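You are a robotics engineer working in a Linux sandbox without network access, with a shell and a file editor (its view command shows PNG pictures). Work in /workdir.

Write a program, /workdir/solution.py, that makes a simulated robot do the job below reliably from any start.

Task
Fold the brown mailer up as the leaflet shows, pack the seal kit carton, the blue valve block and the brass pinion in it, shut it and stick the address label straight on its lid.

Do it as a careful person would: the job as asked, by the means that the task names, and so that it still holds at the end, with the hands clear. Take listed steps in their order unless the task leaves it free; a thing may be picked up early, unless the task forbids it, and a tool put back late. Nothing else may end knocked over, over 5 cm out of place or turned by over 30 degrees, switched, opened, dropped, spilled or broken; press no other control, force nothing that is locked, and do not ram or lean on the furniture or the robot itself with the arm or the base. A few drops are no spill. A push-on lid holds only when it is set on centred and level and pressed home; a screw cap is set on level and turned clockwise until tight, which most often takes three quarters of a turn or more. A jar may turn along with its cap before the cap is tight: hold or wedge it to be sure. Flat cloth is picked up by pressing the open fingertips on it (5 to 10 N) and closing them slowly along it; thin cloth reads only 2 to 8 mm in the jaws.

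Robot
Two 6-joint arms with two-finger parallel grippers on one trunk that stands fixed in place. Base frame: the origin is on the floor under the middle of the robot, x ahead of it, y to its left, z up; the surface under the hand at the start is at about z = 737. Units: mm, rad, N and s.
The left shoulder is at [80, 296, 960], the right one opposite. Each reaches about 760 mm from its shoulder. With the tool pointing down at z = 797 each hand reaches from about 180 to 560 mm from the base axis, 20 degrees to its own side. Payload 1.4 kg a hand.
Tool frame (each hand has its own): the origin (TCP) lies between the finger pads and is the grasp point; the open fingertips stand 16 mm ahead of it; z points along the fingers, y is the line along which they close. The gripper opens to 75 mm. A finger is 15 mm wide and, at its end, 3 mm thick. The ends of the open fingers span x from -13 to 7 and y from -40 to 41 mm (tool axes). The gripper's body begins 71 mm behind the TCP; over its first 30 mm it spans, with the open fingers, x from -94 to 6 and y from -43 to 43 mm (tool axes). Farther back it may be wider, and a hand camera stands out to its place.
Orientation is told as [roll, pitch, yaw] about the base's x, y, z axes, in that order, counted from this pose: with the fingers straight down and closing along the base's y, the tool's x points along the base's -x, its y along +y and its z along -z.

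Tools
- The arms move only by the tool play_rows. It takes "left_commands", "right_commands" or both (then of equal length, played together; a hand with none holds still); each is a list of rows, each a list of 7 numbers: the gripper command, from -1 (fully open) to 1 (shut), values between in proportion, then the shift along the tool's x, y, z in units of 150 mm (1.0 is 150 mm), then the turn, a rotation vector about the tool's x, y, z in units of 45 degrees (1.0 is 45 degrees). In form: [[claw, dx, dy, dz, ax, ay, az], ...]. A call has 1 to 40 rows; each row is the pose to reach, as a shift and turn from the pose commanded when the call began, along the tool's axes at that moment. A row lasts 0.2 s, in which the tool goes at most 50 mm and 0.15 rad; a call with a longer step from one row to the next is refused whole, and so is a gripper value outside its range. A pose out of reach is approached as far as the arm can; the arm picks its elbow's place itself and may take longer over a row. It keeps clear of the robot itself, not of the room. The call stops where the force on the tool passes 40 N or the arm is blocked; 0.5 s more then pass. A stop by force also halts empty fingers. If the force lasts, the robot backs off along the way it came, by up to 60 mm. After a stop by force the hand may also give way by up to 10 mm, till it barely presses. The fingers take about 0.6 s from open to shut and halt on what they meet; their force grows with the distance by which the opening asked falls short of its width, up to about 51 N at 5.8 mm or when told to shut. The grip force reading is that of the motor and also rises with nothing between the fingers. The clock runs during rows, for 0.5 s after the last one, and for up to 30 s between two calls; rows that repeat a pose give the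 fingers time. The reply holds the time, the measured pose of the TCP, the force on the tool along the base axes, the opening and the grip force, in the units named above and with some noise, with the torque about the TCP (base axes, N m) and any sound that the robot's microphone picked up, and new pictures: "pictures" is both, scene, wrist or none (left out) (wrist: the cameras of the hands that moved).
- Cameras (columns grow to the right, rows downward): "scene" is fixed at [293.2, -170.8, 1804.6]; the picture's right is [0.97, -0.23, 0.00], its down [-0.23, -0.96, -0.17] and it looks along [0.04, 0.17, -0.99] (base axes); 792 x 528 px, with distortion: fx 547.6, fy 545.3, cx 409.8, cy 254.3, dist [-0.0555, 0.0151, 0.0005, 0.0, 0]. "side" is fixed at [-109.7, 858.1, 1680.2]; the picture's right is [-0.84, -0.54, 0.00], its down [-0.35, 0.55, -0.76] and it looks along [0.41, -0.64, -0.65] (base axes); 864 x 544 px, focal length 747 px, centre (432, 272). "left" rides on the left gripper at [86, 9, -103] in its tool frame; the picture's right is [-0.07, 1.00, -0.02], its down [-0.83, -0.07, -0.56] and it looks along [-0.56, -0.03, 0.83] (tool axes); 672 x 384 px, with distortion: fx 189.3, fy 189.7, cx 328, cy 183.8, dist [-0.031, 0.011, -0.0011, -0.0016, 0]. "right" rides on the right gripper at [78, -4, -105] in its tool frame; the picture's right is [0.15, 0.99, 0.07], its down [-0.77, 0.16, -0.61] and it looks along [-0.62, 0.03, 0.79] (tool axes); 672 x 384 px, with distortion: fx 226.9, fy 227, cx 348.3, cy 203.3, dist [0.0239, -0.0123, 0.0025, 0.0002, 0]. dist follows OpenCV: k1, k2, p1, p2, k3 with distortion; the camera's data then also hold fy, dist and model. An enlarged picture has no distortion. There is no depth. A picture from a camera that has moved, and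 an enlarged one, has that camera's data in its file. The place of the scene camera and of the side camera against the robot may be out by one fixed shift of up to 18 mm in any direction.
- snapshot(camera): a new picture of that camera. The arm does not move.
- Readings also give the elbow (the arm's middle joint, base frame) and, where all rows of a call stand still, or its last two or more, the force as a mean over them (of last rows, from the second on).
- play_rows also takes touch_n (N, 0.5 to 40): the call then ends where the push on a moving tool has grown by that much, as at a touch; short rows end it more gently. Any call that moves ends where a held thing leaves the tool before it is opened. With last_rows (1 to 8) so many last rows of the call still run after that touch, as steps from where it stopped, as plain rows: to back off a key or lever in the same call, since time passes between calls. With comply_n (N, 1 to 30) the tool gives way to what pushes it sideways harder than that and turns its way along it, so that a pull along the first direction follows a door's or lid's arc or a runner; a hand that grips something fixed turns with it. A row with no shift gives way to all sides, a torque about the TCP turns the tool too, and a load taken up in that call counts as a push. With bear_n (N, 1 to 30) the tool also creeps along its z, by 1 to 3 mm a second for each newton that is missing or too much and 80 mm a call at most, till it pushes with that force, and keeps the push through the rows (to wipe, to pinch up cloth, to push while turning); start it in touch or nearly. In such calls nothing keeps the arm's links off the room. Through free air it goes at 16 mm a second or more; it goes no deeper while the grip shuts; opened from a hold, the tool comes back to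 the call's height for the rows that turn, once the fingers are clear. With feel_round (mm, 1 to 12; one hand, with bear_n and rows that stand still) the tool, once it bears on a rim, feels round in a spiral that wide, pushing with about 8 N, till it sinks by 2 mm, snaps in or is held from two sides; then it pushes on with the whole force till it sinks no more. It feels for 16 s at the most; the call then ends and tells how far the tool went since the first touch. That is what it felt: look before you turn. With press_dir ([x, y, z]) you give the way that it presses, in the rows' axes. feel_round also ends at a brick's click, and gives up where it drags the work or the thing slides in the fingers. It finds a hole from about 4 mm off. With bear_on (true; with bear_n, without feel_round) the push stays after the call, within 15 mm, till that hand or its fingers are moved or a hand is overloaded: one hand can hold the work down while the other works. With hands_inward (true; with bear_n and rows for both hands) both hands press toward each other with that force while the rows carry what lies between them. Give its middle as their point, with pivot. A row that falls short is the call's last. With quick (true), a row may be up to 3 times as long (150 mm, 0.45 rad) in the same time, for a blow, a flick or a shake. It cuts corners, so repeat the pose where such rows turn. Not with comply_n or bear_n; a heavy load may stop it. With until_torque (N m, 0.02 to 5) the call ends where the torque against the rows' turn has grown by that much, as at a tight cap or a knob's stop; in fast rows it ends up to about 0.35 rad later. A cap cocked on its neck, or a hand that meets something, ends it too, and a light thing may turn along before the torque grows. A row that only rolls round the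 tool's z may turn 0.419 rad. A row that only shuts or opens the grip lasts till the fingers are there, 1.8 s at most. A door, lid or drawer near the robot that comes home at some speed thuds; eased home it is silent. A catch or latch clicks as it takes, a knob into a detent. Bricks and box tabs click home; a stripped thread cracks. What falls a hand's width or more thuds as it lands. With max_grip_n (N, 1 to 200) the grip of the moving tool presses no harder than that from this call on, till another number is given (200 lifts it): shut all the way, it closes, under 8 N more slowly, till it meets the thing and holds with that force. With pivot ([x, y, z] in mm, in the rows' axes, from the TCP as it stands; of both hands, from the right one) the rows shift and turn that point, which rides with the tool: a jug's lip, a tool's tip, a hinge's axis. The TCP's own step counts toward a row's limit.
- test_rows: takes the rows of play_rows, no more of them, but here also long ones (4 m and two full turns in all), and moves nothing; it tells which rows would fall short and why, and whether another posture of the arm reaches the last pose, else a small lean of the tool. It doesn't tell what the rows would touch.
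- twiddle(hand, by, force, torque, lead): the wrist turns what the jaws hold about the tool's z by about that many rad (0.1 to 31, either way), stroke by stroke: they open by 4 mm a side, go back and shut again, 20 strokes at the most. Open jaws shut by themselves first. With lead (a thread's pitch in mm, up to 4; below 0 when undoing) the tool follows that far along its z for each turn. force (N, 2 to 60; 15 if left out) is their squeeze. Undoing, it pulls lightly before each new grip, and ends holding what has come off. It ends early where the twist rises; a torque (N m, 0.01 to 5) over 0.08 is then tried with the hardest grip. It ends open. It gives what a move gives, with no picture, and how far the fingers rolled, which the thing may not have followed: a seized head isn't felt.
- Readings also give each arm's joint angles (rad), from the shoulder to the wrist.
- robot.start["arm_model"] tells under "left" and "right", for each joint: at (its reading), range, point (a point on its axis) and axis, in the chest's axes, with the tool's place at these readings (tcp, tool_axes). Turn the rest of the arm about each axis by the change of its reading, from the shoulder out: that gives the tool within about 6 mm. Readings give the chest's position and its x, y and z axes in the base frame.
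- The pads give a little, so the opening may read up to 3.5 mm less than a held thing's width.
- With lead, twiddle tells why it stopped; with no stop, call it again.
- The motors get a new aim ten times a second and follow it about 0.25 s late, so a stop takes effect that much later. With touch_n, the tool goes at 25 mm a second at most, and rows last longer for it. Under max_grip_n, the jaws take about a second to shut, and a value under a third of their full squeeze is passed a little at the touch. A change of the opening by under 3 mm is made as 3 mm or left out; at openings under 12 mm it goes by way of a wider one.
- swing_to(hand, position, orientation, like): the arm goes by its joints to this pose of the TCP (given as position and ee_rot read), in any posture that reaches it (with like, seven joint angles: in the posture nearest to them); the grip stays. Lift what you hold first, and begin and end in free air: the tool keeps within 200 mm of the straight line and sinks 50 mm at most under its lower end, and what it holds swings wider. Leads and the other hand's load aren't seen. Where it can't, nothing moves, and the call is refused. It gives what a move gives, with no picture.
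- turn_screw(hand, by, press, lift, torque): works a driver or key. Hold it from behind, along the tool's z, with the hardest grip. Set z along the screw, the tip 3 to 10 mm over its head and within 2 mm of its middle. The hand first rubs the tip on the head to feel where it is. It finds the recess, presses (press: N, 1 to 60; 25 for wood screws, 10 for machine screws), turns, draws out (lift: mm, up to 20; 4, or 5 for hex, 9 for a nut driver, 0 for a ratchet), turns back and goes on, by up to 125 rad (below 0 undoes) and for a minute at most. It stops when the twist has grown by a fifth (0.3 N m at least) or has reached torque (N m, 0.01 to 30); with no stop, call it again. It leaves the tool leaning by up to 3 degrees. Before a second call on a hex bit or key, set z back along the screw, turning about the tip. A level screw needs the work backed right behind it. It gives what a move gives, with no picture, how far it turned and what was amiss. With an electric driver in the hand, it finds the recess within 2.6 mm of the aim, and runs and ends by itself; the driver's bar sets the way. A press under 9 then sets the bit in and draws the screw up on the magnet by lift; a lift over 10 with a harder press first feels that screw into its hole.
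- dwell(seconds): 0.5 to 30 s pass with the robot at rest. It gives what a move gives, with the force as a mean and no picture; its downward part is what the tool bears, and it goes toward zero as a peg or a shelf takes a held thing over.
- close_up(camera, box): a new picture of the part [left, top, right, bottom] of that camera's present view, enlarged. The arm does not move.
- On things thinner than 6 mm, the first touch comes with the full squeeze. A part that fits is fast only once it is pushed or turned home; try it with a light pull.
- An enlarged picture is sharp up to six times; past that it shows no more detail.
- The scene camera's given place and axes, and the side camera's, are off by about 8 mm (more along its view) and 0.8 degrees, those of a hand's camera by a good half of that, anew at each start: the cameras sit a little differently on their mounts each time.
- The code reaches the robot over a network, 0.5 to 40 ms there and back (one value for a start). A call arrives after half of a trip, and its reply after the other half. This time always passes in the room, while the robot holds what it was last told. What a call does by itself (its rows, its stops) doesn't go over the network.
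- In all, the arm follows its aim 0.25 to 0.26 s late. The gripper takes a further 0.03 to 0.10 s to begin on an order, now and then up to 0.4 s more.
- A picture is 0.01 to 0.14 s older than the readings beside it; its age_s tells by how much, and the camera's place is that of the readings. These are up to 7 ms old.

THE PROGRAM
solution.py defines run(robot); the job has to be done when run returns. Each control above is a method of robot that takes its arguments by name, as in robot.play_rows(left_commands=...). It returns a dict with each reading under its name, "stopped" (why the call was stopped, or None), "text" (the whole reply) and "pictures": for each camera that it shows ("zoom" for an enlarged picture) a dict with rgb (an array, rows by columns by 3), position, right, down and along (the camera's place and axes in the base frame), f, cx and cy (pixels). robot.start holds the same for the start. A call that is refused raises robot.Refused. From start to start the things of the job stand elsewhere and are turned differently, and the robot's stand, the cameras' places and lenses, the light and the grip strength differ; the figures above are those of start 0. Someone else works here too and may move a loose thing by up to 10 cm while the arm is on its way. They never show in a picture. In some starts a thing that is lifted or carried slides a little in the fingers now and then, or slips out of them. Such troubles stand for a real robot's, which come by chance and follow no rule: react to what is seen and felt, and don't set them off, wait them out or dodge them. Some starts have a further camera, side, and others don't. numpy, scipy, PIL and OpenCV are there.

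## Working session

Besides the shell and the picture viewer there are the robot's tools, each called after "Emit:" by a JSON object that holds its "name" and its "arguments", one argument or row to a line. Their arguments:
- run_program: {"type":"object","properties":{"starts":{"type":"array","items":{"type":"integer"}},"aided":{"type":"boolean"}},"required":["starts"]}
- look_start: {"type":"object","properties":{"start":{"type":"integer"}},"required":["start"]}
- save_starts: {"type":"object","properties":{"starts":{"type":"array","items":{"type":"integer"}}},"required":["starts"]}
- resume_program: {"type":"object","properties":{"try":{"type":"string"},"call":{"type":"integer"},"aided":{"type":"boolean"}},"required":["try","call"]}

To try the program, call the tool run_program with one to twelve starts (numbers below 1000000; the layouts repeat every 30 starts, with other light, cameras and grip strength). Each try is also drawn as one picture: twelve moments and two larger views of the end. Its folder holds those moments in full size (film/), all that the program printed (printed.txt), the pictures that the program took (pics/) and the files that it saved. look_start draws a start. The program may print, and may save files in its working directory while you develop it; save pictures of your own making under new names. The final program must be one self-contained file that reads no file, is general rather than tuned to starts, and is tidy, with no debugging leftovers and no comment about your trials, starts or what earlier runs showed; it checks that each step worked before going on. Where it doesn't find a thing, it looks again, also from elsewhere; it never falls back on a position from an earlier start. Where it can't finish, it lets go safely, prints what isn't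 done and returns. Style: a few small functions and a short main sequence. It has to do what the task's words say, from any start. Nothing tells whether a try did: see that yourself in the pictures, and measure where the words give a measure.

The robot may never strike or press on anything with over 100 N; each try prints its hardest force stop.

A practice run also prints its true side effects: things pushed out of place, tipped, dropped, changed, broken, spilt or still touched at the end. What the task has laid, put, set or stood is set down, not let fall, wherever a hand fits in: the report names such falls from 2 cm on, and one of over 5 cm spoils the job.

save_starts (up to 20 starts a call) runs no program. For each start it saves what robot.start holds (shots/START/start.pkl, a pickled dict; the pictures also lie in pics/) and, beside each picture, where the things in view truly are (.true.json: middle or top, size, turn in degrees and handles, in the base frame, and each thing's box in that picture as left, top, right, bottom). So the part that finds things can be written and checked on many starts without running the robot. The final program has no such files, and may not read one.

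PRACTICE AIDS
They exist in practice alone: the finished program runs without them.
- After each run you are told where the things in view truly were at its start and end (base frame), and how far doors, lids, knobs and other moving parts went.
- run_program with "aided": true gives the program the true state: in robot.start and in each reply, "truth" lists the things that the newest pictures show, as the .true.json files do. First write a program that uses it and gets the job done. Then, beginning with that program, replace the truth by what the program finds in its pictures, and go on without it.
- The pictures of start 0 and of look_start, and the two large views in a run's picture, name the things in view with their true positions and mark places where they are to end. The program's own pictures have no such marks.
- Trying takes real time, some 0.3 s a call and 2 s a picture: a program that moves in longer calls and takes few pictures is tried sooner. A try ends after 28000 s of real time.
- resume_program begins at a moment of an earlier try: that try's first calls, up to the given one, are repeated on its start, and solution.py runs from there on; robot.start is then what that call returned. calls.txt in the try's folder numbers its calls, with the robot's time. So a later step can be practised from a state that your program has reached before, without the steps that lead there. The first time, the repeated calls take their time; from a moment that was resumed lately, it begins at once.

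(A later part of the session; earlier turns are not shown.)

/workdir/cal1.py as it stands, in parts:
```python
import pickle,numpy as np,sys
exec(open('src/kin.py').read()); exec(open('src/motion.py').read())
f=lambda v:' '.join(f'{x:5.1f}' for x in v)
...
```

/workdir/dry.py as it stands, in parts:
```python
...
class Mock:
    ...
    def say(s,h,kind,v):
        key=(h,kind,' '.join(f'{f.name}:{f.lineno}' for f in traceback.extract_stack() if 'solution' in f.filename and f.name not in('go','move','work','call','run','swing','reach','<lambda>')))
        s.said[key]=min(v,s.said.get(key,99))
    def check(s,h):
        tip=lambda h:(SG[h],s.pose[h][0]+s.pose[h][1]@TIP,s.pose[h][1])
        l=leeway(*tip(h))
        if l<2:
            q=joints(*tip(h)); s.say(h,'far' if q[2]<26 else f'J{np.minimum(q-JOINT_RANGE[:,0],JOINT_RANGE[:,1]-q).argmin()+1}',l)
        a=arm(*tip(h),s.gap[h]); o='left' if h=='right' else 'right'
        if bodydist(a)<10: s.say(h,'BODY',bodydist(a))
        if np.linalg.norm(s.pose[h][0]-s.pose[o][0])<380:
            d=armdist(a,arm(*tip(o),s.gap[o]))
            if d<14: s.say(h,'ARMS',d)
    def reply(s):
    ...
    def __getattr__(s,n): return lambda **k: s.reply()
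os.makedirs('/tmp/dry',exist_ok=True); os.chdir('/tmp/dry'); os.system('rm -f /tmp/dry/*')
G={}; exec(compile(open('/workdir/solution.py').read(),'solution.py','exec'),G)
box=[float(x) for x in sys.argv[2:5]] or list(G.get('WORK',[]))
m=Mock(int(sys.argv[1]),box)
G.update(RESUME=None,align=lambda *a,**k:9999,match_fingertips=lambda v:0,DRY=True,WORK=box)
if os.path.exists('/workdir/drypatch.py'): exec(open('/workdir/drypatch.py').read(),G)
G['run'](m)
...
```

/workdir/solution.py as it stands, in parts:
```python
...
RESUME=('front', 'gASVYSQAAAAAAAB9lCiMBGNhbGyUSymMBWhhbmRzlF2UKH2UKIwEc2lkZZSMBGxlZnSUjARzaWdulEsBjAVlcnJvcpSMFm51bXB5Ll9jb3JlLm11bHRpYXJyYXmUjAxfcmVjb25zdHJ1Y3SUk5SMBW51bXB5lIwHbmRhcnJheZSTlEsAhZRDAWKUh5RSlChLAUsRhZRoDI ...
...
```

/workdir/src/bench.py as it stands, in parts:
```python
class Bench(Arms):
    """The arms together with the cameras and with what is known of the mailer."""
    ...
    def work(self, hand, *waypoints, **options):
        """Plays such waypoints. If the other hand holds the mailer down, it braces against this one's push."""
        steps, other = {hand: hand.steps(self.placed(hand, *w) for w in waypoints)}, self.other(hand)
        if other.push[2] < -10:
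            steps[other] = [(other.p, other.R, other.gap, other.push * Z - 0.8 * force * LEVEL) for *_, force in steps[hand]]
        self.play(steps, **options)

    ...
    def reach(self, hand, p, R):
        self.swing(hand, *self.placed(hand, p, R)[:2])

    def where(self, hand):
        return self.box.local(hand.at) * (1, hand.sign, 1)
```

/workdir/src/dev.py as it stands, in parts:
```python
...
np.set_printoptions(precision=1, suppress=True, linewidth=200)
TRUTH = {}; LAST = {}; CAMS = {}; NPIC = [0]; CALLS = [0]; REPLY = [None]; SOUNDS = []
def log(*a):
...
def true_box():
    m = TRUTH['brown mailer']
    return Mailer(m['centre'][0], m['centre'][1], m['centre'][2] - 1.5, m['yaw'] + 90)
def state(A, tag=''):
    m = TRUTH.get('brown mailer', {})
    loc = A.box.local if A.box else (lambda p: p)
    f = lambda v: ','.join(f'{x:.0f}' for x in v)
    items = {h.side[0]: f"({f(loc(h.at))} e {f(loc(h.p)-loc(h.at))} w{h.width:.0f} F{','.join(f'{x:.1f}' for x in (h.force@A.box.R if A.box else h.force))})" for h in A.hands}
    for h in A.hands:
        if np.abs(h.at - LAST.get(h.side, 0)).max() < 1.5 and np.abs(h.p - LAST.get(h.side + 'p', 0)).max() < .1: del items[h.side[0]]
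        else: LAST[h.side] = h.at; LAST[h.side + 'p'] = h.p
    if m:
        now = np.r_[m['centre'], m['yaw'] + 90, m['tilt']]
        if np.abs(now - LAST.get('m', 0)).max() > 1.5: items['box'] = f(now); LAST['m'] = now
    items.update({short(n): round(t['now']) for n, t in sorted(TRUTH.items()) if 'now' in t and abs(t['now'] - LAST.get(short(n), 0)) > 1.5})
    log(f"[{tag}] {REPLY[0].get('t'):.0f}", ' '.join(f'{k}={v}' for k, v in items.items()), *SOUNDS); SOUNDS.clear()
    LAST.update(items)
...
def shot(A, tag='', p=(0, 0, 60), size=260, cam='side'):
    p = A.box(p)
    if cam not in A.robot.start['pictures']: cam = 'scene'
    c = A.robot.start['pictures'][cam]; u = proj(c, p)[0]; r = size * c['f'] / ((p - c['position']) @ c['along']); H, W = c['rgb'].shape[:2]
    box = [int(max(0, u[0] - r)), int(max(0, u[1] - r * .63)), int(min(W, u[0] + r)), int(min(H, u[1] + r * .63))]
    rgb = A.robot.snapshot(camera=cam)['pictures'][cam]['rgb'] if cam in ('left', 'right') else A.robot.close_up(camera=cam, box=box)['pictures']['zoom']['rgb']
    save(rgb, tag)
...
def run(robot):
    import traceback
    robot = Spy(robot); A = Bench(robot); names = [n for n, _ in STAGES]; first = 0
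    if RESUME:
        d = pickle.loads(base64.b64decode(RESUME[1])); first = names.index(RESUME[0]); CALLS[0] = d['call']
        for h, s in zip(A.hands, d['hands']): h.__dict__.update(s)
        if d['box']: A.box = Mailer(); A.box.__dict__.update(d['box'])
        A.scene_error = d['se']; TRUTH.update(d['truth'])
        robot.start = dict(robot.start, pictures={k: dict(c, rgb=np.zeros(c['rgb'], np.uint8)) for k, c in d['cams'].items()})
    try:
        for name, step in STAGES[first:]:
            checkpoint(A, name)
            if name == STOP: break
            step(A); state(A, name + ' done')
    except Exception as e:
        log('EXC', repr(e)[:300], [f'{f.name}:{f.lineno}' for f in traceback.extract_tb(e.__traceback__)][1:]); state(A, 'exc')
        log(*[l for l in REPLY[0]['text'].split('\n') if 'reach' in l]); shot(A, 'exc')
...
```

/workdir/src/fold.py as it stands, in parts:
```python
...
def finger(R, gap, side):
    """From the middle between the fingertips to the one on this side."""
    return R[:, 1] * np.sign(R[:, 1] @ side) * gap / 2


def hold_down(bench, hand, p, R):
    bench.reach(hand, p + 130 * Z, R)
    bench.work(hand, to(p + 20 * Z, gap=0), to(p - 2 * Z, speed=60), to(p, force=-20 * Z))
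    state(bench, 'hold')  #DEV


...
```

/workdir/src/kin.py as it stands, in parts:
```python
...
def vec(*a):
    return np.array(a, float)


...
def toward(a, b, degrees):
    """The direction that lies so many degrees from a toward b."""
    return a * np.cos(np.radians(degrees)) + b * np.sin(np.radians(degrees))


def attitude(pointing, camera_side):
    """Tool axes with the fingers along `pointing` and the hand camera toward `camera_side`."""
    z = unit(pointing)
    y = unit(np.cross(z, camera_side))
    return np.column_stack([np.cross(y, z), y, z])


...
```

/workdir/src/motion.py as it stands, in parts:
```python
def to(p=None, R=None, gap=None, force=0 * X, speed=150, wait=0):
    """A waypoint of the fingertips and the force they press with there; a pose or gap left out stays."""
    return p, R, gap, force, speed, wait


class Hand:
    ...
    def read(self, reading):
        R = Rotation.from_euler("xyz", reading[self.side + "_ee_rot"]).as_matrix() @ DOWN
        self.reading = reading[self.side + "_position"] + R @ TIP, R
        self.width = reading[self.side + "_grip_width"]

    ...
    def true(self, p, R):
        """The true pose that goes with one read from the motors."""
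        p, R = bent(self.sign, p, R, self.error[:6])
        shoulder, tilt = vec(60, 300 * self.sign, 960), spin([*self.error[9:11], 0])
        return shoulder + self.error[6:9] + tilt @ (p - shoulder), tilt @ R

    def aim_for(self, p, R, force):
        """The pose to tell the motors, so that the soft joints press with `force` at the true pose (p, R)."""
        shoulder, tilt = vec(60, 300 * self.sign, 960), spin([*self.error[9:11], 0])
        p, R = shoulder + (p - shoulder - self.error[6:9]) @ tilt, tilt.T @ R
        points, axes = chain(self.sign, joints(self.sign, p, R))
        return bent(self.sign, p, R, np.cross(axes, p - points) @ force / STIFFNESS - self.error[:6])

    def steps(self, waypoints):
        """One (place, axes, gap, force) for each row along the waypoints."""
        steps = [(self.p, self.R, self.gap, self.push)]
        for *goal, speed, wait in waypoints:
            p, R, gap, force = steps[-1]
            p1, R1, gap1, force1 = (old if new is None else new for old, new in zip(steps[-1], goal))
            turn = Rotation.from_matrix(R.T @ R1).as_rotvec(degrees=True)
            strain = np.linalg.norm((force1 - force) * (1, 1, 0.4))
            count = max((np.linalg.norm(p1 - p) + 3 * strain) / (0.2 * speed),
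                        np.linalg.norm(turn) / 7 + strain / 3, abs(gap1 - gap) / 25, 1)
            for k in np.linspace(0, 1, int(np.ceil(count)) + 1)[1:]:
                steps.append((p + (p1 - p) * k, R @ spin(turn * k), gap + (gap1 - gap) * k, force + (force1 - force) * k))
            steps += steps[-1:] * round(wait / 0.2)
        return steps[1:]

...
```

Emit:
{"name": "resume_program", "arguments": {
  "try": "018_start0",
  "call": 41,
  "aided": true
}}

```text
start 0: the program ran to its end; ended at 74 s after 34 calls; force stops 1, the hardest at 149 N; side effects: sp label feed is still touched; sp box is still touched; sp box right back ear is still touched; picture: runs/023_start0/film.png
truly, at the start (base frame, mm): brown mailer middle [382.0, 15.0, 739.0], turned -96.0 degrees; seal kit carton middle [328.0, 345.0, 746.0], turned 45.0 degrees; brown mailer inside top [386.0, 15.0, 740.0], turned -96.0 degrees; blue valve block middle [481.0, 296.0, 745.0], turned -13.0 degrees; brass pinion middle [250.0, 260.0, 745.0], turned 61.0 degrees; address label middle [371.0, -345.0, 812.0], turned -84.0 degrees; label feeder middle [406.0, -342.0, 775.0], turned -84.0 degrees; brown mailer left front ear middle [297.0, 161.0, 739.0], turned to -0.0 degrees (shut 90.0, open 0.0); brown mailer left inner wall middle [408.0, 238.0, 739.0], turned to 0.0 degrees (shut 90.0, open 0.0); brown mailer left wall top middle [403.0, 199.0, 739.0], turned to 0.0 degrees (shut 90.0, open 0.0); brown mailer left outer wall middle [399.0, 160.0, 739.0], turned to 0.0 degrees (shut 90.0, open 0.0); brown mailer right inner wall middle [357.0, -207.0, 739.0], turned to 0.0 degrees (shut 90.0, open 0.0); brown mailer right wall top middle [362.0, -168.0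, 739.0], turned to 0.0 degrees (shut 90.0, open 0.0); brown mailer front wall middle [280.0, 27.0, 739.0], turned to 0.0 degrees (shut 90.0, open 0.0); brown mailer left back ear middle [499.0, 138.0, 739.0], turned to 0.0 degrees (shut 90.0, open 0.0); brown mailer right outer wall middle [366.0, -129.0, 739.0], turned to -0.0 degrees (shut 90.0, open 0.0)
truly, at the end (base frame, mm): brown mailer middle [351.0, 16.0, 741.0], turned -107.0 degrees; seal kit carton middle [328.0, 345.0, 746.0], turned 45.0 degrees; brown mailer inside top [355.0, 15.0, 743.0], turned -107.0 degrees; blue valve block middle [481.0, 296.0, 745.0], turned -13.0 degrees; brass pinion middle [250.0, 260.0, 745.0], turned 61.0 degrees; address label middle [389.0, -365.0, 812.0], turned -80.0 degrees; brown mailer right back ear middle [400.0, -140.0, 768.0], turned to -0.6 degrees (shut 90.0, open 0.0); brown mailer back wall middle [441.0, -12.0, 765.0], turned to 40.8 degrees (shut 90.0, open 0.0); brown mailer right lid wing middle [478.0, -152.0, 835.0], turned to 0.0 degrees (shut 90.0, open 0.0); brown mailer right outer wall middle [308.0, -122.0, 745.0], turned to -0.1 degrees (shut 90.0, open 0.0); brown mailer right wall top middle [296.0, -160.0, 746.0], turned to 0.0 degrees (shut 90.0, open 0.0); brown mailer left back ear middle [480.0, 117.0, 761.0], turned to 0.0 degrees (shut 90.0, open 0.0); brown mailer right inner wall middle [284.0, -198.0, 747.0], turned to -0.0 degrees (shut 90.0, open 0.0); brown mailer left outer wall middle [394.0, 154.0, 739.0], turned to 1.5 degrees (shut 90.0, open 0.0); brown mailer front wall middle [253.0, 47.0, 742.0], turned to 0.1 degrees (shut 90.0, open 0.0); brown mailer lid middle [515.0, -33.0, 831.0], turned to -0.4 degrees (shut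 90.0, open 0.0)
truly, parts that move: brown mailer left front ear turns from 90 (shut) to 0 (open) degrees: -0 at the start, -0 to -0 on the way, 0 at the end; brown mailer left inner wall turns from 90 (shut) to 0 (open) degrees: 0 at the start, 0 to 0 on the way, -0 at the end; brown mailer left wall top turns from 90 (shut) to 0 (open) degrees: 0 at the start, 0 to 0 on the way, 0 at the end; brown mailer left outer wall turns from 90 (shut) to 0 (open) degrees: 0 at the start, 0 to 1.6 on the way, 1.5 at the end; brown mailer right inner wall turns from 90 (shut) to 0 (open) degrees: 0 at the start, 0 to 0 on the way, -0 at the end; brown mailer right wall top turns from 90 (shut) to 0 (open) degrees: 0 at the start, 0 to 0.1 on the way, 0 at the end; brown mailer front wall turns from 90 (shut) to 0 (open) degrees: 0 at the start, 0 to 0.1 on the way, 0.1 at the end; brown mailer left back ear turns from 90 (shut) to 0 (open) degrees: 0 at the start, 0 to 0 on the way, 0 at the end
```

```bash
cd /workdir && ./last 1 2 672
```

```text
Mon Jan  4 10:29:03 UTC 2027
== runs/023_start0
== front call 41
[hold] 37 l=(42,17,3 e 3,-7,0 w0 F-0.0,-1.7,-23.0) r=(92,-190,102 e -2,0,-2 w75 F-0.3,0.4,-0.8) box=366,1,739,-8,0
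[down] 39 r=(104,-152,2 e -1,2,3 w50 F-0.3,0.1,-3.8)
   edge -4.4 -1.6
[lift] 44 l=(40,15,2 e 5,-5,1 w0 F-0.1,-3.1,-22.6) r=(104,-102,58 e -1,11,7 w50 F-0.4,3.7,-4.8) RBE=65
[rel] 46 l=(39,17,1 e 6,-7,2 w0 F-0.1,-1.3,-22.6) r=(109,-187,62 e -1,2,3 w50 F0.2,-0.0,1.0) RBE=30
[pinch] 50 r=(117,-136,26 e -2,-1,-4 w2 F-0.2,0.3,-0.9) RBE=39
[50] 51 r=(116,-130,31 e -1,1,-0 w2 F0.0,0.1,-0.5) RBE=49
      [-7.3  0.5  0.6] [ -215.4 -1778.1 -1523.6]
[70] 52 r=(116,-118,38 e -1,0,-1 w2 F-0.1,-0.1,-0.4) RBE=69
      [ 0.7  0.9 -0.1] [-266.5  207.   108.3]
[90] 53 r=(116,-105,42 e -1,0,-2 w2 F-3.3,-3.3,1.6) RBE=87
      [658.5 304.6  69.5] [-85516.3 176709.6  47775.2]
[80] 54 r=(115,-112,41 e -0,0,-2 w2 F-1.1,-1.3,0.0) RBE=78
      [80.2 31.   5.2] [-8973.5 21767.5  8544.9]
[70] 55 r=(116,-119,39 e -1,1,-2 w2 F-0.9,-1.1,-0.3) RBE=68
      [42.  12.8  1.3] [-3743.5 11225.1  6109.2]
[80] 56 r=(116,-113,41 e -1,1,-2 w2 F-1.2,-1.7,-0.0) RBE=77
      [90.5 35.1  6. ] [-10188.1  24458.5  10002.1]
[90] 57 r=(116,-105,42 e -1,0,-2 w2 F-3.4,-3.4,1.6) RBE=87
      [660.6 305.3  69.5] [-85801.8 177449.8  48029.2]
[front done] 57 
== test call 56
[10] 58 r=(109,-105,49 e -2,0,-1 w2 F-0.3,-1.5,-0.3) BW=10
      [27.  17.1  3. ] [-5427.4  7939.4  2013.9]
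[20] 59 r=(101,-105,55 e -1,-0,-1 w2 F-0.2,-1.9,-0.2) BW=20
      [18.2 15.   2.4] [-5012.6  5803.8   806.6]
[30] 60 r=(91,-104,60 e -1,-1,-2 w2 F0.1,-1.9,-0.2) BW=29
      [11.1 12.7  1.5] [-4242.3  3777.1  -150.4]
[40] 61 r=(80,-104,63 e -1,-1,-1 w2 F0.3,-1.8,-0.1) BW=39
      [ 7.  11.7  0.8] [-3754.1  2566.3  -849.9]
[50] 62 r=(69,-105,65 e -1,-0,-2 w2 F0.7,-1.7,-0.3) BW=49
      [ 3.7 11.6 -0.6] [-3406.7  1422.6 -1425.1]
[60] 63 r=(58,-105,64 e 0,-0,-2 w2 F1.1,-1.5,-0.6) BW=59
      [ 2.9 12.3 -2.2] [-3240.2   960.1 -2034.2]
[50] 64 r=(68,-105,65 e 1,0,-1 w2 F-0.9,-1.7,0.1) BW=50
      [13.5 18.2  1.3] [-5432.2  4940.3 -2076.5]
[40] 64 r=(79,-105,63 e 0,0,-2 w2 F-0.8,-1.5,0.2) BW=40
      [16.6 17.3  1.9] [-5491.6  5843.2  -996.5]
[30] 66 r=(90,-106,60 e -1,1,-2 w2 F-0.9,-1.7,0.3) BW=30
      [23.4 19.8  3. ] [-6522.4  7910.2    29.8]
[40] 66 r=(80,-105,64 e -1,-0,-2 w2 F0.0,-1.9,-0.1) BW=39
      [11.  15.5  1.2] [-4926.4  3938.5  -994.6]
[50] 67 r=(69,-104,65 e -0,-1,-2 w2 F0.8,-1.4,-0.7) BW=49
      [ 4.6 10.7 -0.8] [-3172.4  1650.4 -1309.9]
[60] 68 r=(57,-104,64 e 1,-1,-2 w2 F1.0,-1.2,-1.0) BW=59
      [ 4.2 11.  -1.8] [-2927.8  1388.2 -1851.4]
[e70] 70 r=(59,-119,63 e 1,1,-2 w2 F2.3,0.4,-3.7) RBE=69
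[e50] 71 r=(64,-132,60 e 1,2,-2 w2 F2.2,3.2,-6.3) BW=61 RBE=49
[e30] 72 r=(74,-140,54 e 0,2,-1 w2 F-0.8,0.7,-4.0) BW=59 RBE=30
[e10] 73 l=(32,19,1 e 13,-9,2 w0 F1.2,-2.7,-25.6) r=(71,-146,44 e 14,4,3 w2 F1.9,4.4,-1.6) box=359,9,739,-12,0 BW=50 RBE=13
EXC Failed('stopped in row 3 (right hand): the force on the tool passed its limit at 149 N (the readings are from after the stop); the commanded pose is now the measured one') ['test:640', 'work:433', 'play:194', 'note:173']
[exc] 74 l=(30,15,8 e 0,0,0 w0 F0.0,0.0,0.0) r=(61,-150,39 e 0,0,0 w2 F0.0,0.0,0.0) box=351,16,742,-17,2 BW=41 LOW=2 RBE=0
right hand out of reach, approached as far as the arm can: row 3 (row 3: joint 4 at its end (1 is at the shoulder); short by 4.0 mm and 0.052 rad)
```

```bash
cd /workdir
cat > exp/t.py <<'E'

def test(A):
    hand, crease, R = A.left, vec(-66.5, 28, 0), attitude((0.1, -0.1, -1), Y)
    hold_down(A, A.right, vec(55, -15, 3), attitude((0, -0.5, -1), (-1, 0.8, 0))); A.work(A.right,to(force=-16*Z))
    A.reach(hand, crease + (-50,0,110), R)
    out=-X; gap=40; length=72; F=10
    pivot = crease - finger(R, gap, out)
    beside = pivot + (length + 8) * out
    for top in (45,):
        A.work(hand, to(beside + 25 * Z, R, gap), to(beside - 2 * Z, speed=60), to(beside, force=-5 * Z)); state(A,'down')
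        A.work(hand, to(pivot + length * out, force=-F * out - 4 * Z, speed=50)); state(A,'edge')
        A.work(hand, *(to(pivot + length * toward(out, Z, a), force=-F * toward(out, Z, a)+4*toward(Z,-out,a), speed=250) for a in range(15,top+1,15))); state(A,top)
    for a in (55,65):
        A.work(hand, to(pivot + length * toward(out, Z, a), force=-5 * toward(out, Z, a)+3*toward(Z,-out,a))); state(A,a)
STAGES=[('front',test),('end',lambda A:0)]
E
./mk exp/t.py from=018_start0:front
```

```text
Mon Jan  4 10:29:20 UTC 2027
resume 018_start0 call 41
```

Emit:
{"name": "resume_program", "arguments": {
  "try": "018_start0",
  "call": 41,
  "aided": true
}}

```text
start 0: the program ran to its end; ended at 43 s after 9 calls; force stops 1, the hardest at 40 N; side effects: sp box is still touched; picture: runs/024_start0/film.png
truly, at the start (base frame, mm): brown mailer middle [382.0, 15.0, 739.0], turned -96.0 degrees; seal kit carton middle [328.0, 345.0, 746.0], turned 45.0 degrees; brown mailer inside top [386.0, 15.0, 740.0], turned -96.0 degrees; blue valve block middle [481.0, 296.0, 745.0], turned -13.0 degrees; brass pinion middle [250.0, 260.0, 745.0], turned 61.0 degrees; address label middle [371.0, -345.0, 812.0], turned -84.0 degrees; label feeder middle [406.0, -342.0, 775.0], turned -84.0 degrees; brown mailer left front ear middle [297.0, 161.0, 739.0], turned to -0.0 degrees (shut 90.0, open 0.0); brown mailer left inner wall middle [408.0, 238.0, 739.0], turned to 0.0 degrees (shut 90.0, open 0.0); brown mailer left wall top middle [403.0, 199.0, 739.0], turned to 0.0 degrees (shut 90.0, open 0.0); brown mailer left outer wall middle [399.0, 160.0, 739.0], turned to 0.0 degrees (shut 90.0, open 0.0); brown mailer right inner wall middle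 [357.0, -207.0, 739.0], turned to 0.0 degrees (shut 90.0, open 0.0); brown mailer right wall top middle [362.0, -168.0, 739.0], turned to 0.0 degrees (shut 90.0, open 0.0); brown mailer front wall middle [280.0, 27.0, 739.0], turned to 0.0 degrees (shut 90.0, open 0.0); brown mailer left back ear middle [499.0, 138.0, 739.0], turned to 0.0 degrees (shut 90.0, open 0.0); brown mailer right outer wall middle [366.0, -129.0, 739.0], turned to -0.0 degrees (shut 90.0, open 0.0)
truly, at the end (base frame, mm): brown mailer middle [369.0, 1.0, 739.0], turned -98.0 degrees; seal kit carton middle [328.0, 345.0, 746.0], turned 45.0 degrees; brown mailer inside top [373.0, 1.0, 740.0], turned -98.0 degrees; blue valve block middle [481.0, 296.0, 745.0], turned -13.0 degrees; brass pinion middle [250.0, 260.0, 745.0], turned 61.0 degrees; address label middle [371.0, -345.0, 812.0], turned -84.0 degrees; brown mailer back wall middle [471.0, -14.0, 739.0], turned to 0.0 degrees (shut 90.0, open 0.0); brown mailer front wall middle [268.0, 16.0, 741.0], turned to 4.6 degrees (shut 90.0, open 0.0); brown mailer left front ear middle [289.0, 150.0, 741.0], turned to -0.2 degrees (shut 90.0, open 0.0); brown mailer left back ear middle [490.0, 120.0, 739.0], turned to 0.2 degrees (shut 90.0, open 0.0); brown mailer left outer wall middle [391.0, 145.0, 739.0], turned to 0.2 degrees (shut 90.0, open 0.0); brown mailer right back ear middle [450.0, -148.0, 739.0], turned to 0.0 degrees (shut 90.0, open 0.0); brown mailer right outer wall middle [348.0, -142.0, 739.0], turned to 0.0 degrees (shut 90.0, open 0.0); brown mailer lid middle [571.0, -29.0, 739.0], turned to -0.0 degrees (shut 90.0, open 0.0); brown mailer right front ear middle [249.0, -117.0, 741.0], turned to -0.2 degrees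 (shut 90.0, open 0.0); brown mailer left wall top middle [396.0, 184.0, 739.0], turned to -0.0 degrees (shut 90.0, open 0.0)
truly, parts that move: brown mailer left front ear turns from 90 (shut) to 0 (open) degrees: -0 at the start, -0.2 to -0 on the way, -0.2 at the end; brown mailer left inner wall turns from 90 (shut) to 0 (open) degrees: 0 at the start, 0 to 0 on the way, -0 at the end; brown mailer left wall top turns from 90 (shut) to 0 (open) degrees: 0 at the start, 0 to 0 on the way, -0 at the end; brown mailer left outer wall turns from 90 (shut) to 0 (open) degrees: 0 at the start, 0 to 0.8 on the way, 0.2 at the end; brown mailer right inner wall turns from 90 (shut) to 0 (open) degrees: 0 at the start, 0 to 0 on the way, -0 at the end; brown mailer right wall top turns from 90 (shut) to 0 (open) degrees: 0 at the start, 0 to 0.1 on the way, 0.1 at the end; brown mailer front wall turns from 90 (shut) to 0 (open) degrees: 0 at the start, 0 to 19.4 on the way, 4.6 at the end; brown mailer left back ear turns from 90 (shut) to 0 (open) degrees: 0 at the start, 0 to 0.2 on the way, 0.2 at the end
```

```bash
cd /workdir && ./last 1 2 672
```

```text
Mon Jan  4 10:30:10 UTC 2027
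== runs/024_start0
== front call 41
[hold] 36 l=(-173,404,201 e -9,-7,0 w75 F0.3,-0.2,1.4) r=(55,11,-1 e 0,4,4 w0 F-0.1,0.5,-19.1) box=366,1,739,-8,0
[down] 40 l=(-128,30,1 e 2,-2,1 w40 F-0.1,0.2,-4.1)
[edge] 41 l=(-116,26,1 e -3,2,1 w40 F9.1,0.5,-2.4) r=(47,12,-2 e 8,3,5 w0 F-7.5,0.1,-14.9)
[45] 42 l=(-106,28,39 e 8,-0,14 w40 F9.3,0.5,3.7) box=370,1,743,-8,4 BW=4 FW=19
EXC Failed('stopped in row 2 (right hand): the force on the tool passed its limit at 40 N (the readings are from after the stop); the commanded pose is now the measured one') ['test:633', 'work:433', 'play:194', 'note:173']
[exc] 43 l=(-101,29,46 e 0,0,0 w40 F0.0,0.0,0.0) r=(49,17,4 e 0,0,0 w0 F0.0,0.0,0.0) box=369,1,739,-8,0 BW=0 FW=5
```

```bash
cd /workdir
python3 - <<'E'
s=open('src/dev.py').read()
s=s.replace('''if A.box else h.force))})"''','''if A.box else h.force))} N{np.linalg.norm(REPLY[0][h.side+'_ft_force']):.0f})"''')
s+='''def retrue(A):
    T = true_box()
    if 'off' not in A.box.__dict__: A.box.off = A.box.pose - T.pose
    A.box.pose = T.pose + A.box.off
'''
s=s.replace("            step(A); state(A, name + ' done')","            if TRUTH and name not in ('drag', 'cal') and RETRUE: retrue(A)\n            step(A); state(A, name + ' done')")
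s=s.replace("TRUTH = {};","RETRUE = True; TRUTH = {};")
open('src/dev.py','w').write(s)
s=open('dry.py').read()
s=s.replace("G.update(RESUME=None,","G.update(RESUME=None,RETRUE=False,retrue=lambda A:0,")
s=s.replace("if os.path.exists('/workdir/drypatch.py')","if G['STAGES'][0][0]!='drag': G['STAGES'].insert(0,('drag',lambda A:setattr(A,'box',G['true_box']())))\nif os.path.exists('/workdir/drypatch.py')")
open('dry.py','w').write(s)
E
cat > src/fold.py <<'E'


# ---------------------------------------------------------------- folding

def finger(R, gap, side):
    """From the middle between the fingertips to the one on this side."""
    return R[:, 1] * np.sign(R[:, 1] @ side) * gap / 2


def hold_down(bench, hand, x, y):
    p, R = vec(x, y, 3), attitude((0.1, -0.6, -1), (-1, 0.8, 0))
    bench.reach(hand, p + 130 * Z, R)
    bench.work(hand, to(p + 20 * Z, gap=0), to(p - 2 * Z, speed=60), to(p, force=-15 * Z))
    state(bench, 'hold')  #DEV


def let_go(bench, hand):
    p = bench.where(hand)
    bench.work(hand, to(p), to(p + 130 * Z), to((-40, 230, 170)))


def lift_edge(bench, hand, crease, out, length, R, gap, push):
    """Presses one finger's pad against the cut edge of a flat flap and carries it up round its crease."""
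    pivot = crease - finger(R, gap, out)
    beside = pivot + (length + 8) * out
    bench.reach(hand, beside + 110 * Z, R)
    bench.work(hand, to(beside + 25 * Z, R, gap), to(beside - 2 * Z, speed=60), to(beside, force=-5 * Z))
    bench.work(hand, to(pivot + length * out, force=-push * out - 4 * Z, speed=50))
    state(bench, 'edge')  #DEV
    bench.work(hand, *(to(pivot + length * toward(out, Z, a), force=-push * toward(out, Z, a - 20) * k, speed=200)
                       for a, k in ((15, 1), (30, 1), (45, 0.8), (60, 0.6))))
    state(bench, 'lift')  #DEV


def raise_front(bench):
    hand, crease, R = bench.left, vec(-66.5, 40, 1.5), attitude((0.12, -0.3, -1), Y)
    hold_down(bench, bench.right, 25, -20)
    lift_edge(bench, hand, crease, -X, 72, R, 40, 10)
    R, pivot = attitude((0.12, -0.6, -1), Y), crease - finger(R, 20, -X) + 35 * Y
    for a in (85, 105, 125, 140, 152):
        bench.work(hand, to(pivot + 56 * toward(-X, Z, a) + 3 * Z, R, 20, force=3 * toward(Z, X, a), speed=70))
        state(bench, a)  #DEV
    bench.work(hand, to(wait=3))
    state(bench, 'over'); shot(bench, 'over')  #DEV
    bench.work(hand, *(to(pivot + 58 * toward(-X, Z, a)) for a in (130, 105, 80)), to(pivot + (-10, 0, 130)))
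E
cat > exp/b.py <<'E'

WORK=(360,0,-8)
STAGES=[('front',raise_front),('end',lambda A:0)]
E
./mk exp/b.py from=018_start0:front && python3 dry.py 0
```

```text
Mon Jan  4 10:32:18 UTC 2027
resume 018_start0 call 41
dry: t 19 calls 14
```

Emit:
{"name": "resume_program", "arguments": {
  "try": "018_start0",
  "call": 41,
  "aided": true
}}

```text
start 0: the program ran to its end; ended at 52 s after 14 calls; force stops 0; side effects: sp box is still touched; picture: runs/025_start0/film.png
truly, at the start (base frame, mm): brown mailer middle [382.0, 15.0, 739.0], turned -96.0 degrees; seal kit carton middle [328.0, 345.0, 746.0], turned 45.0 degrees; brown mailer inside top [386.0, 15.0, 740.0], turned -96.0 degrees; blue valve block middle [481.0, 296.0, 745.0], turned -13.0 degrees; brass pinion middle [250.0, 260.0, 745.0], turned 61.0 degrees; address label middle [371.0, -345.0, 812.0], turned -84.0 degrees; label feeder middle [406.0, -342.0, 775.0], turned -84.0 degrees; brown mailer left front ear middle [297.0, 161.0, 739.0], turned to -0.0 degrees (shut 90.0, open 0.0); brown mailer left inner wall middle [408.0, 238.0, 739.0], turned to 0.0 degrees (shut 90.0, open 0.0); brown mailer left wall top middle [403.0, 199.0, 739.0], turned to 0.0 degrees (shut 90.0, open 0.0); brown mailer left outer wall middle [399.0, 160.0, 739.0], turned to 0.0 degrees (shut 90.0, open 0.0); brown mailer right inner wall middle [357.0, -207.0, 739.0], turned to 0.0 degrees (shut 90.0, open 0.0); brown mailer right wall top middle [362.0, -168.0, 739.0], turned to 0.0 degrees (shut 90.0, open 0.0); brown mailer front wall middle [280.0, 27.0, 739.0], turned to 0.0 degrees (shut 90.0, open 0.0); brown mailer left back ear middle [499.0, 138.0, 739.0], turned to 0.0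 degrees (shut 90.0, open 0.0); brown mailer right outer wall middle [366.0, -129.0, 739.0], turned to -0.0 degrees (shut 90.0, open 0.0)
truly, at the end (base frame, mm): brown mailer middle [367.0, 1.0, 739.0], turned -98.0 degrees; seal kit carton middle [328.0, 345.0, 746.0], turned 45.0 degrees; brown mailer inside top [371.0, 1.0, 740.0], turned -98.0 degrees; blue valve block middle [481.0, 296.0, 745.0], turned -13.0 degrees; brass pinion middle [250.0, 260.0, 745.0], turned 61.0 degrees; address label middle [371.0, -345.0, 812.0], turned -84.0 degrees; brown mailer back wall middle [469.0, -13.0, 739.0], turned to 0.0 degrees (shut 90.0, open 0.0); brown mailer front wall middle [265.0, 15.0, 739.0], turned to 0.0 degrees (shut 90.0, open 0.0); brown mailer left outer wall middle [386.0, 145.0, 739.0], turned to 0.0 degrees (shut 90.0, open 0.0); brown mailer left back ear middle [486.0, 121.0, 739.0], turned to 0.0 degrees (shut 90.0, open 0.0); brown mailer left front ear middle [284.0, 149.0, 739.0], turned to 0.0 degrees (shut 90.0, open 0.0); brown mailer right outer wall middle [347.0, -142.0, 739.0], turned to 0.0 degrees (shut 90.0, open 0.0); brown mailer right back ear middle [449.0, -147.0, 739.0], turned to 0.0 degrees (shut 90.0, open 0.0); brown mailer left wall top middle [392.0, 184.0, 739.0], turned to 0.0 degrees (shut 90.0, open 0.0); brown mailer lid middle [569.0, -27.0, 739.0], turned to -0.0 degrees (shut 90.0, open 0.0); brown mailer right front ear middle [247.0, -119.0, 739.0], turned to 0.0 degrees (shut 90.0, open 0.0)
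truly, parts that move: brown mailer left front ear turns from 90 (shut) to 0 (open) degrees: -0 at the start, -0 to -0 on the way, 0 at the end; brown mailer left inner wall turns from 90 (shut) to 0 (open) degrees: 0 at the start, 0 to 0 on the way, -0 at the end; brown mailer left wall top turns from 90 (shut) to 0 (open) degrees: 0 at the start, 0 to 0 on the way, 0 at the end; brown mailer left outer wall turns from 90 (shut) to 0 (open) degrees: 0 at the start, 0 to 0 on the way, 0 at the end; brown mailer right inner wall turns from 90 (shut) to 0 (open) degrees: 0 at the start, 0 to 0 on the way, -0 at the end; brown mailer right wall top turns from 90 (shut) to 0 (open) degrees: 0 at the start, 0 to 0.1 on the way, 0.1 at the end; brown mailer front wall turns from 90 (shut) to 0 (open) degrees: 0 at the start, 0 to 0.3 on the way, 0 at the end; brown mailer left back ear turns from 90 (shut) to 0 (open) degrees: 0 at the start, 0 to 0 on the way, 0 at the end
```

```bash
cd /workdir && ./last 1 2 672
```

```text
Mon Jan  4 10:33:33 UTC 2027
== runs/025_start0
== front call 41
[hold] 35 l=(-173,404,201 e -9,-7,0 w75 F0.3,-0.2,1.4 N1) r=(23,18,1 e 2,2,2 w0 F0.1,0.7,-14.9 N15) box=366,1,739,-8,0
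[edge] 40 l=(-116,41,4 e -3,-1,-0 w40 F8.7,0.6,-2.6 N13) r=(15,17,-1 e 10,3,4 w0 F-7.4,0.2,-14.5 N16)
[lift] 42 l=(-58,40,69 e -24,0,-3 w40 F-0.4,-0.1,0.4 N7) r=(19,17,0 e 6,3,3 w0 F-3.3,0.5,-14.7 N15)
[85] 43 l=(-37,72,71 e -24,3,-9 w19 F-0.3,0.1,1.0 N4)
[105] 44 l=(-20,73,67 e -22,2,-7 w19 F-0.5,0.1,0.6 N7)
[125] 45 l=(-11,75,54 e -13,-0,-2 w19 F-0.3,0.2,0.7 N2)
[140] 46 l=(-6,78,41 e -7,-3,0 w19 F-0.3,-0.3,-0.1 N3)
[152] 46 l=(-5,78,29 e -2,-3,3 w19 F-0.1,-0.1,0.0 N5) r=(21,18,1 e 4,2,2 w0 F-0.8,0.2,-14.8 N15)
[over] 50 l=(-7,75,31 e -0,0,1 w19 F-0.2,0.2,1.0 N2)
[front done] 52 l=(-67,73,130 e 0,2,3 w19 F-0.2,1.2,2.0 N2)
== end call 55
[end done] 52 
```

```bash
cd /workdir && sed -i 's/attitude((0.12, -0.3, -1), Y)/attitude((0.12, 0, -1), Y)/; s/hold_down(bench, bench.right, 25, -20)/hold_down(bench, bench.right, 30, -15)/' src/fold.py && ./mk exp/b.py from=018_start0:front && python3 dry.py 0
```

```text
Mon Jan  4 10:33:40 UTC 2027
resume 018_start0 call 41
!! left ARMS raise_front:504 lift_edge:494 play:190 5
!! right ARMS raise_front:504 lift_edge:494 play:190 5
!! left ARMS raise_front:504 lift_edge:496 play:190 3
!! right ARMS raise_front:504 lift_edge:496 play:190 3
!! left ARMS raise_front:507 play:190 14
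!! right ARMS raise_front:507 play:190 14
dry: t 19 calls 14
```

```bash
cd /workdir && sed -i 's/attitude((0.1, -0.6, -1), (-1, 0.8, 0))/attitude((0.1, -0.75, -1), (-0.5, 1, 0))/' src/fold.py && ./mk exp/b.py from=018_start0:front && python3 dry.py 0
```

```text
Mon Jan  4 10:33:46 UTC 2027
resume 018_start0 call 41
!! left ARMS raise_front:504 lift_edge:494 play:190 1
!! right ARMS raise_front:504 lift_edge:494 play:190 1
!! left ARMS raise_front:504 lift_edge:496 play:190 2
!! right ARMS raise_front:504 lift_edge:496 play:190 2
dry: t 19 calls 14
```

Emit:
{"name": "resume_program", "arguments": {
  "try": "018_start0",
  "call": 41,
  "aided": true
}}

```text
start 0: the program ran to its end; ended at 40 s after 6 calls; force stops 0; side effects: sp box is still touched; picture: runs/026_start0/film.png
truly, at the start (base frame, mm): brown mailer middle [382.0, 15.0, 739.0], turned -96.0 degrees; seal kit carton middle [328.0, 345.0, 746.0], turned 45.0 degrees; brown mailer inside top [386.0, 15.0, 740.0], turned -96.0 degrees; blue valve block middle [481.0, 296.0, 745.0], turned -13.0 degrees; brass pinion middle [250.0, 260.0, 745.0], turned 61.0 degrees; address label middle [371.0, -345.0, 812.0], turned -84.0 degrees; label feeder middle [406.0, -342.0, 775.0], turned -84.0 degrees; brown mailer left front ear middle [297.0, 161.0, 739.0], turned to -0.0 degrees (shut 90.0, open 0.0); brown mailer left inner wall middle [408.0, 238.0, 739.0], turned to 0.0 degrees (shut 90.0, open 0.0); brown mailer left wall top middle [403.0, 199.0, 739.0], turned to 0.0 degrees (shut 90.0, open 0.0); brown mailer left outer wall middle [399.0, 160.0, 739.0], turned to 0.0 degrees (shut 90.0, open 0.0); brown mailer right inner wall middle [357.0, -207.0, 739.0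], turned to 0.0 degrees (shut 90.0, open 0.0); brown mailer right wall top middle [362.0, -168.0, 739.0], turned to 0.0 degrees (shut 90.0, open 0.0); brown mailer front wall middle [280.0, 27.0, 739.0], turned to 0.0 degrees (shut 90.0, open 0.0); brown mailer left back ear middle [499.0, 138.0, 739.0], turned to 0.0 degrees (shut 90.0, open 0.0); brown mailer right outer wall middle [366.0, -129.0, 739.0], turned to -0.0 degrees (shut 90.0, open 0.0)
truly, at the end (base frame, mm): brown mailer middle [367.0, 2.0, 739.0], turned -98.0 degrees; seal kit carton middle [328.0, 345.0, 746.0], turned 45.0 degrees; brown mailer inside top [371.0, 1.0, 740.0], turned -98.0 degrees; blue valve block middle [481.0, 296.0, 745.0], turned -13.0 degrees; brass pinion middle [250.0, 260.0, 745.0], turned 61.0 degrees; address label middle [371.0, -345.0, 812.0], turned -84.0 degrees; brown mailer front wall middle [265.0, 16.0, 739.0], turned to 0.0 degrees (shut 90.0, open 0.0); brown mailer back wall middle [469.0, -12.0, 739.0], turned to 0.0 degrees (shut 90.0, open 0.0); brown mailer left front ear middle [284.0, 149.0, 739.0], turned to 0.0 degrees (shut 90.0, open 0.0); brown mailer left outer wall middle [387.0, 145.0, 739.0], turned to 0.0 degrees (shut 90.0, open 0.0); brown mailer left back ear middle [486.0, 122.0, 739.0], turned to 0.0 degrees (shut 90.0, open 0.0); brown mailer right outer wall middle [347.0, -142.0, 739.0], turned to 0.0 degrees (shut 90.0, open 0.0); brown mailer right back ear middle [449.0, -146.0, 739.0], turned to 0.0 degrees (shut 90.0, open 0.0); brown mailer lid middle [569.0, -26.0, 739.0], turned to -0.0 degrees (shut 90.0, open 0.0); brown mailer right front ear middle [248.0, -118.0, 739.0], turned to 0.0 degrees (shut 90.0, open 0.0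); brown mailer left wall top middle [392.0, 185.0, 739.0], turned to 0.0 degrees (shut 90.0, open 0.0)
truly, parts that move: brown mailer left front ear turns from 90 (shut) to 0 (open) degrees: -0 at the start, -0 to -0 on the way, 0 at the end; brown mailer left inner wall turns from 90 (shut) to 0 (open) degrees: 0 at the start, 0 to 0 on the way, -0 at the end; brown mailer left wall top turns from 90 (shut) to 0 (open) degrees: 0 at the start, 0 to 0 on the way, 0 at the end; brown mailer left outer wall turns from 90 (shut) to 0 (open) degrees: 0 at the start, 0 to 0 on the way, 0 at the end; brown mailer right inner wall turns from 90 (shut) to 0 (open) degrees: 0 at the start, 0 to 0 on the way, -0 at the end; brown mailer right wall top turns from 90 (shut) to 0 (open) degrees: 0 at the start, 0 to 0.1 on the way, 0.1 at the end; brown mailer front wall turns from 90 (shut) to 0 (open) degrees: 0 at the start, 0 to 0 on the way, 0 at the end; brown mailer left back ear turns from 90 (shut) to 0 (open) degrees: 0 at the start, 0 to 0 on the way, 0 at the end
```

```bash
cd /workdir && ./last 1 2 672
```

```text
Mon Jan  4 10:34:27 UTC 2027
== runs/026_start0
== front call 41
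[hold] 35 l=(-172,404,201 e -9,-7,0 w75 F0.3,-0.2,1.4 N1) r=(27,13,2 e 3,2,1 w0 F0.1,1.1,-15.2 N18) box=366,1,739,-8,0
EXC Failed('stopped in row 4 (left hand): the arm was blocked (hand on something outside); the commanded pose is now the measured one') ['raise_front:504', 'lift_edge:494', 'work:433', 'play:194', 'note:173']
[exc] 40 l=(-119,39,1 e 0,0,0 w40 F0.0,0.0,0.0 N1) r=(31,19,7 e 0,0,0 w0 F0.0,0.0,0.0 N1)
left hand out of reach, approached as far as the arm can: row 4 (row 4: the arm would meet the other arm; short by 11.0 mm and 0.035 rad) right hand out of reach, approached as far as the arm can: row 4 (row 4: the arm would meet the other arm; short by 8.0 mm and 0.035 rad)
```

```bash
cd /workdir && sed -i "s#exec(compile(open('/workdir/solution.py').read(),#exec(compile(open('/workdir/solution.py').read().replace(os.environ.get('OLD','@@'),os.environ.get('NEW','')),#; s#os.makedirs('/tmp/dry',exist_ok=True); os.chdir('/tmp/dry'); os.system('rm -f /tmp/dry/\*')#import tempfile; os.chdir(tempfile.mkdtemp())#" dry.py && sed -i "s/if d<14: s.say(h,'ARMS',d)/if d<20: s.say('','ARMS',d)/; s/'run','swing','reach','<lambda>'/'run','swing','reach','play','<lambda>'/" dry.py && cat > scan <<'E'
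#!/bin/bash
# scan 'old text' cand1 cand2 ... : dry runs with substitutions
old=$1; shift; for c in "$@"; do (echo "## $c: $(OLD="$old" NEW="$c" python3 /workdir/dry.py 0 $POSE | grep -v '^dry' | tr '\n' ' ')") & done; wait
E
chmod +x scan; nproc; ./scan 'attitude((0.1, -0.75, -1), (-0.5, 1, 0))' 'attitude((0,-0.8,-1),(-1,0.3,0))' 'attitude((0,-1,-1),(-1,0.8,0))' 'attitude((0,-1,-1),(0,1,0))' 'attitude((0,-0.8,-1),(-1,0.8,0))' 'attitude((0.1,-1.1,-1),(-1,0.5,0))'  'attitude((0.2,-1.2,-1),(-1,1,0))'
```

```text
2
## attitude((0.2,-1.2,-1),(-1,1,0)): !! right turnstep raise_front:503 hold_down:479 0 
## attitude((0,-1,-1),(0,1,0)): !! right turnstep raise_front:503 hold_down:479 0 !!  ARMS raise_front:504 lift_edge:494 1 !!  ARMS raise_front:504 lift_edge:496 6 
## attitude((0,-0.8,-1),(-1,0.8,0)): 
## attitude((0.1,-1.1,-1),(-1,0.5,0)): 
## attitude((0,-0.8,-1),(-1,0.3,0)): 
## attitude((0,-1,-1),(-1,0.8,0)): 
```

```bash
cd /workdir && python3 - <<'E'
s=open('src/motion.py').read()
a=s.index("            strain = "); b=s.index("            for k in np.linspace(0, 1, int(np.ceil(count))")
s=s[:a]+'''            (a, A), (b, B) = self.aim_for(p, R, force), self.aim_for(p1, R1, force1)
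            count = max(np.linalg.norm(p1 - p) / (0.2 * speed), np.linalg.norm(b - a) / 35,
                        Rotation.from_matrix(A.T @ B).magnitude() / 0.12, abs(gap1 - gap) / 25, 1)
'''+s[b:]
open('src/motion.py','w').write(s)
E
sed -i 's/attitude((0.1, -0.75, -1), (-0.5, 1, 0))/attitude((0.1, -0.9, -1), (-1, 0.5, 0))/' src/fold.py && ./mk exp/b.py from=018_start0:front && python3 dry.py 0
```

```text
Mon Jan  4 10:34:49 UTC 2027
resume 018_start0 call 41
dry: t 19 calls 14
```

Emit:
{"name": "resume_program", "arguments": {
  "try": "018_start0",
  "call": 41,
  "aided": true
}}

```text
start 0: the program ran to its end; ended at 52 s after 14 calls; force stops 0; side effects: sp box is still touched; picture: runs/027_start0/film.png
truly, at the start (base frame, mm): brown mailer middle [382.0, 15.0, 739.0], turned -96.0 degrees; seal kit carton middle [328.0, 345.0, 746.0], turned 45.0 degrees; brown mailer inside top [386.0, 15.0, 740.0], turned -96.0 degrees; blue valve block middle [481.0, 296.0, 745.0], turned -13.0 degrees; brass pinion middle [250.0, 260.0, 745.0], turned 61.0 degrees; address label middle [371.0, -345.0, 812.0], turned -84.0 degrees; label feeder middle [406.0, -342.0, 775.0], turned -84.0 degrees; brown mailer left front ear middle [297.0, 161.0, 739.0], turned to -0.0 degrees (shut 90.0, open 0.0); brown mailer left inner wall middle [408.0, 238.0, 739.0], turned to 0.0 degrees (shut 90.0, open 0.0); brown mailer left wall top middle [403.0, 199.0, 739.0], turned to 0.0 degrees (shut 90.0, open 0.0); brown mailer left outer wall middle [399.0, 160.0, 739.0], turned to 0.0 degrees (shut 90.0, open 0.0); brown mailer right inner wall middle [357.0, -207.0, 739.0], turned to 0.0 degrees (shut 90.0, open 0.0); brown mailer right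 wall top middle [362.0, -168.0, 739.0], turned to 0.0 degrees (shut 90.0, open 0.0); brown mailer front wall middle [280.0, 27.0, 739.0], turned to 0.0 degrees (shut 90.0, open 0.0); brown mailer left back ear middle [499.0, 138.0, 739.0], turned to 0.0 degrees (shut 90.0, open 0.0); brown mailer right outer wall middle [366.0, -129.0, 739.0], turned to -0.0 degrees (shut 90.0, open 0.0)
truly, at the end (base frame, mm): brown mailer middle [369.0, 1.0, 739.0], turned -99.0 degrees; seal kit carton middle [328.0, 345.0, 746.0], turned 45.0 degrees; brown mailer inside top [373.0, 0.0, 740.0], turned -99.0 degrees; blue valve block middle [481.0, 296.0, 745.0], turned -13.0 degrees; brass pinion middle [250.0, 260.0, 745.0], turned 61.0 degrees; address label middle [371.0, -345.0, 812.0], turned -84.0 degrees; brown mailer back wall middle [471.0, -15.0, 739.0], turned to 0.0 degrees (shut 90.0, open 0.0); brown mailer front wall middle [267.0, 17.0, 739.0], turned to 0.1 degrees (shut 90.0, open 0.0); brown mailer left outer wall middle [391.0, 144.0, 739.0], turned to 0.0 degrees (shut 90.0, open 0.0); brown mailer right outer wall middle [347.0, -142.0, 739.0], turned to 0.0 degrees (shut 90.0, open 0.0); brown mailer left front ear middle [289.0, 150.0, 739.0], turned to 0.0 degrees (shut 90.0, open 0.0); brown mailer left back ear middle [490.0, 119.0, 739.0], turned to 0.0 degrees (shut 90.0, open 0.0); brown mailer right back ear middle [449.0, -148.0, 739.0], turned to 0.0 degrees (shut 90.0, open 0.0); brown mailer lid middle [571.0, -30.0, 739.0], turned to -0.0 degrees (shut 90.0, open 0.0); brown mailer left wall top middle [397.0, 184.0, 739.0], turned to 0.0 degrees (shut 90.0, open 0.0); brown mailer right front ear middle [248.0, -117.0, 739.0], turned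 to 0.0 degrees (shut 90.0, open 0.0)
truly, parts that move: brown mailer left front ear turns from 90 (shut) to 0 (open) degrees: -0 at the start, -0 to -0 on the way, 0 at the end; brown mailer left inner wall turns from 90 (shut) to 0 (open) degrees: 0 at the start, 0 to 0 on the way, -0 at the end; brown mailer left wall top turns from 90 (shut) to 0 (open) degrees: 0 at the start, 0 to 0 on the way, 0 at the end; brown mailer left outer wall turns from 90 (shut) to 0 (open) degrees: 0 at the start, 0 to 0 on the way, 0 at the end; brown mailer right inner wall turns from 90 (shut) to 0 (open) degrees: 0 at the start, 0 to 0 on the way, -0 at the end; brown mailer right wall top turns from 90 (shut) to 0 (open) degrees: 0 at the start, 0 to 0.1 on the way, 0.1 at the end; brown mailer front wall turns from 90 (shut) to 0 (open) degrees: 0 at the start, 0 to 0.1 on the way, 0.1 at the end; brown mailer left back ear turns from 90 (shut) to 0 (open) degrees: 0 at the start, 0 to 0 on the way, 0 at the end
```

```bash
cd /workdir && ./last 1 2 672
```

```text
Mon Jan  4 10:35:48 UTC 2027
== runs/027_start0
== front call 41
[hold] 36 l=(-172,404,201 e -9,-7,0 w75 F0.3,-0.2,1.4 N1) r=(29,12,-0 e 1,3,3 w0 F-0.0,1.0,-14.6 N18) box=366,1,739,-8,0
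[edge] 40 l=(-116,39,1 e -3,1,3 w40 F8.1,0.2,-0.3 N15) r=(21,13,-1 e 9,2,4 w0 F-7.4,0.2,-13.9 N15)
[lift] 42 l=(-60,35,65 e -23,5,1 w40 F-0.5,-0.1,1.4 N5) r=(23,11,-1 e 7,4,4 w0 F-3.2,0.6,-14.6 N15) box=369,1,739,-9,0
[85] 43 l=(-36,71,71 e -26,4,-10 w19 F0.1,-0.5,0.5 N2) r=(25,12,-0 e 5,3,3 w0 F-2.0,0.4,-14.9 N15)
[105] 44 l=(-21,73,67 e -21,2,-7 w19 F-0.5,0.1,0.6 N3)
[125] 45 l=(-10,75,54 e -15,-0,-3 w19 F-0.6,0.1,0.7 N3)
[140] 46 l=(-5,76,41 e -8,-1,1 w19 F-0.2,0.2,0.6 N6)
[152] 47 l=(-5,79,27 e -2,-4,5 w19 F-0.3,-0.0,0.8 N2)
[over] 50 l=(-7,74,29 e -0,1,3 w19 F-0.6,0.6,2.4 N2)
[front done] 52 l=(-68,75,130 e 1,-0,3 w19 F-0.2,1.0,1.7 N3)
== end call 55
[end done] 52 
```

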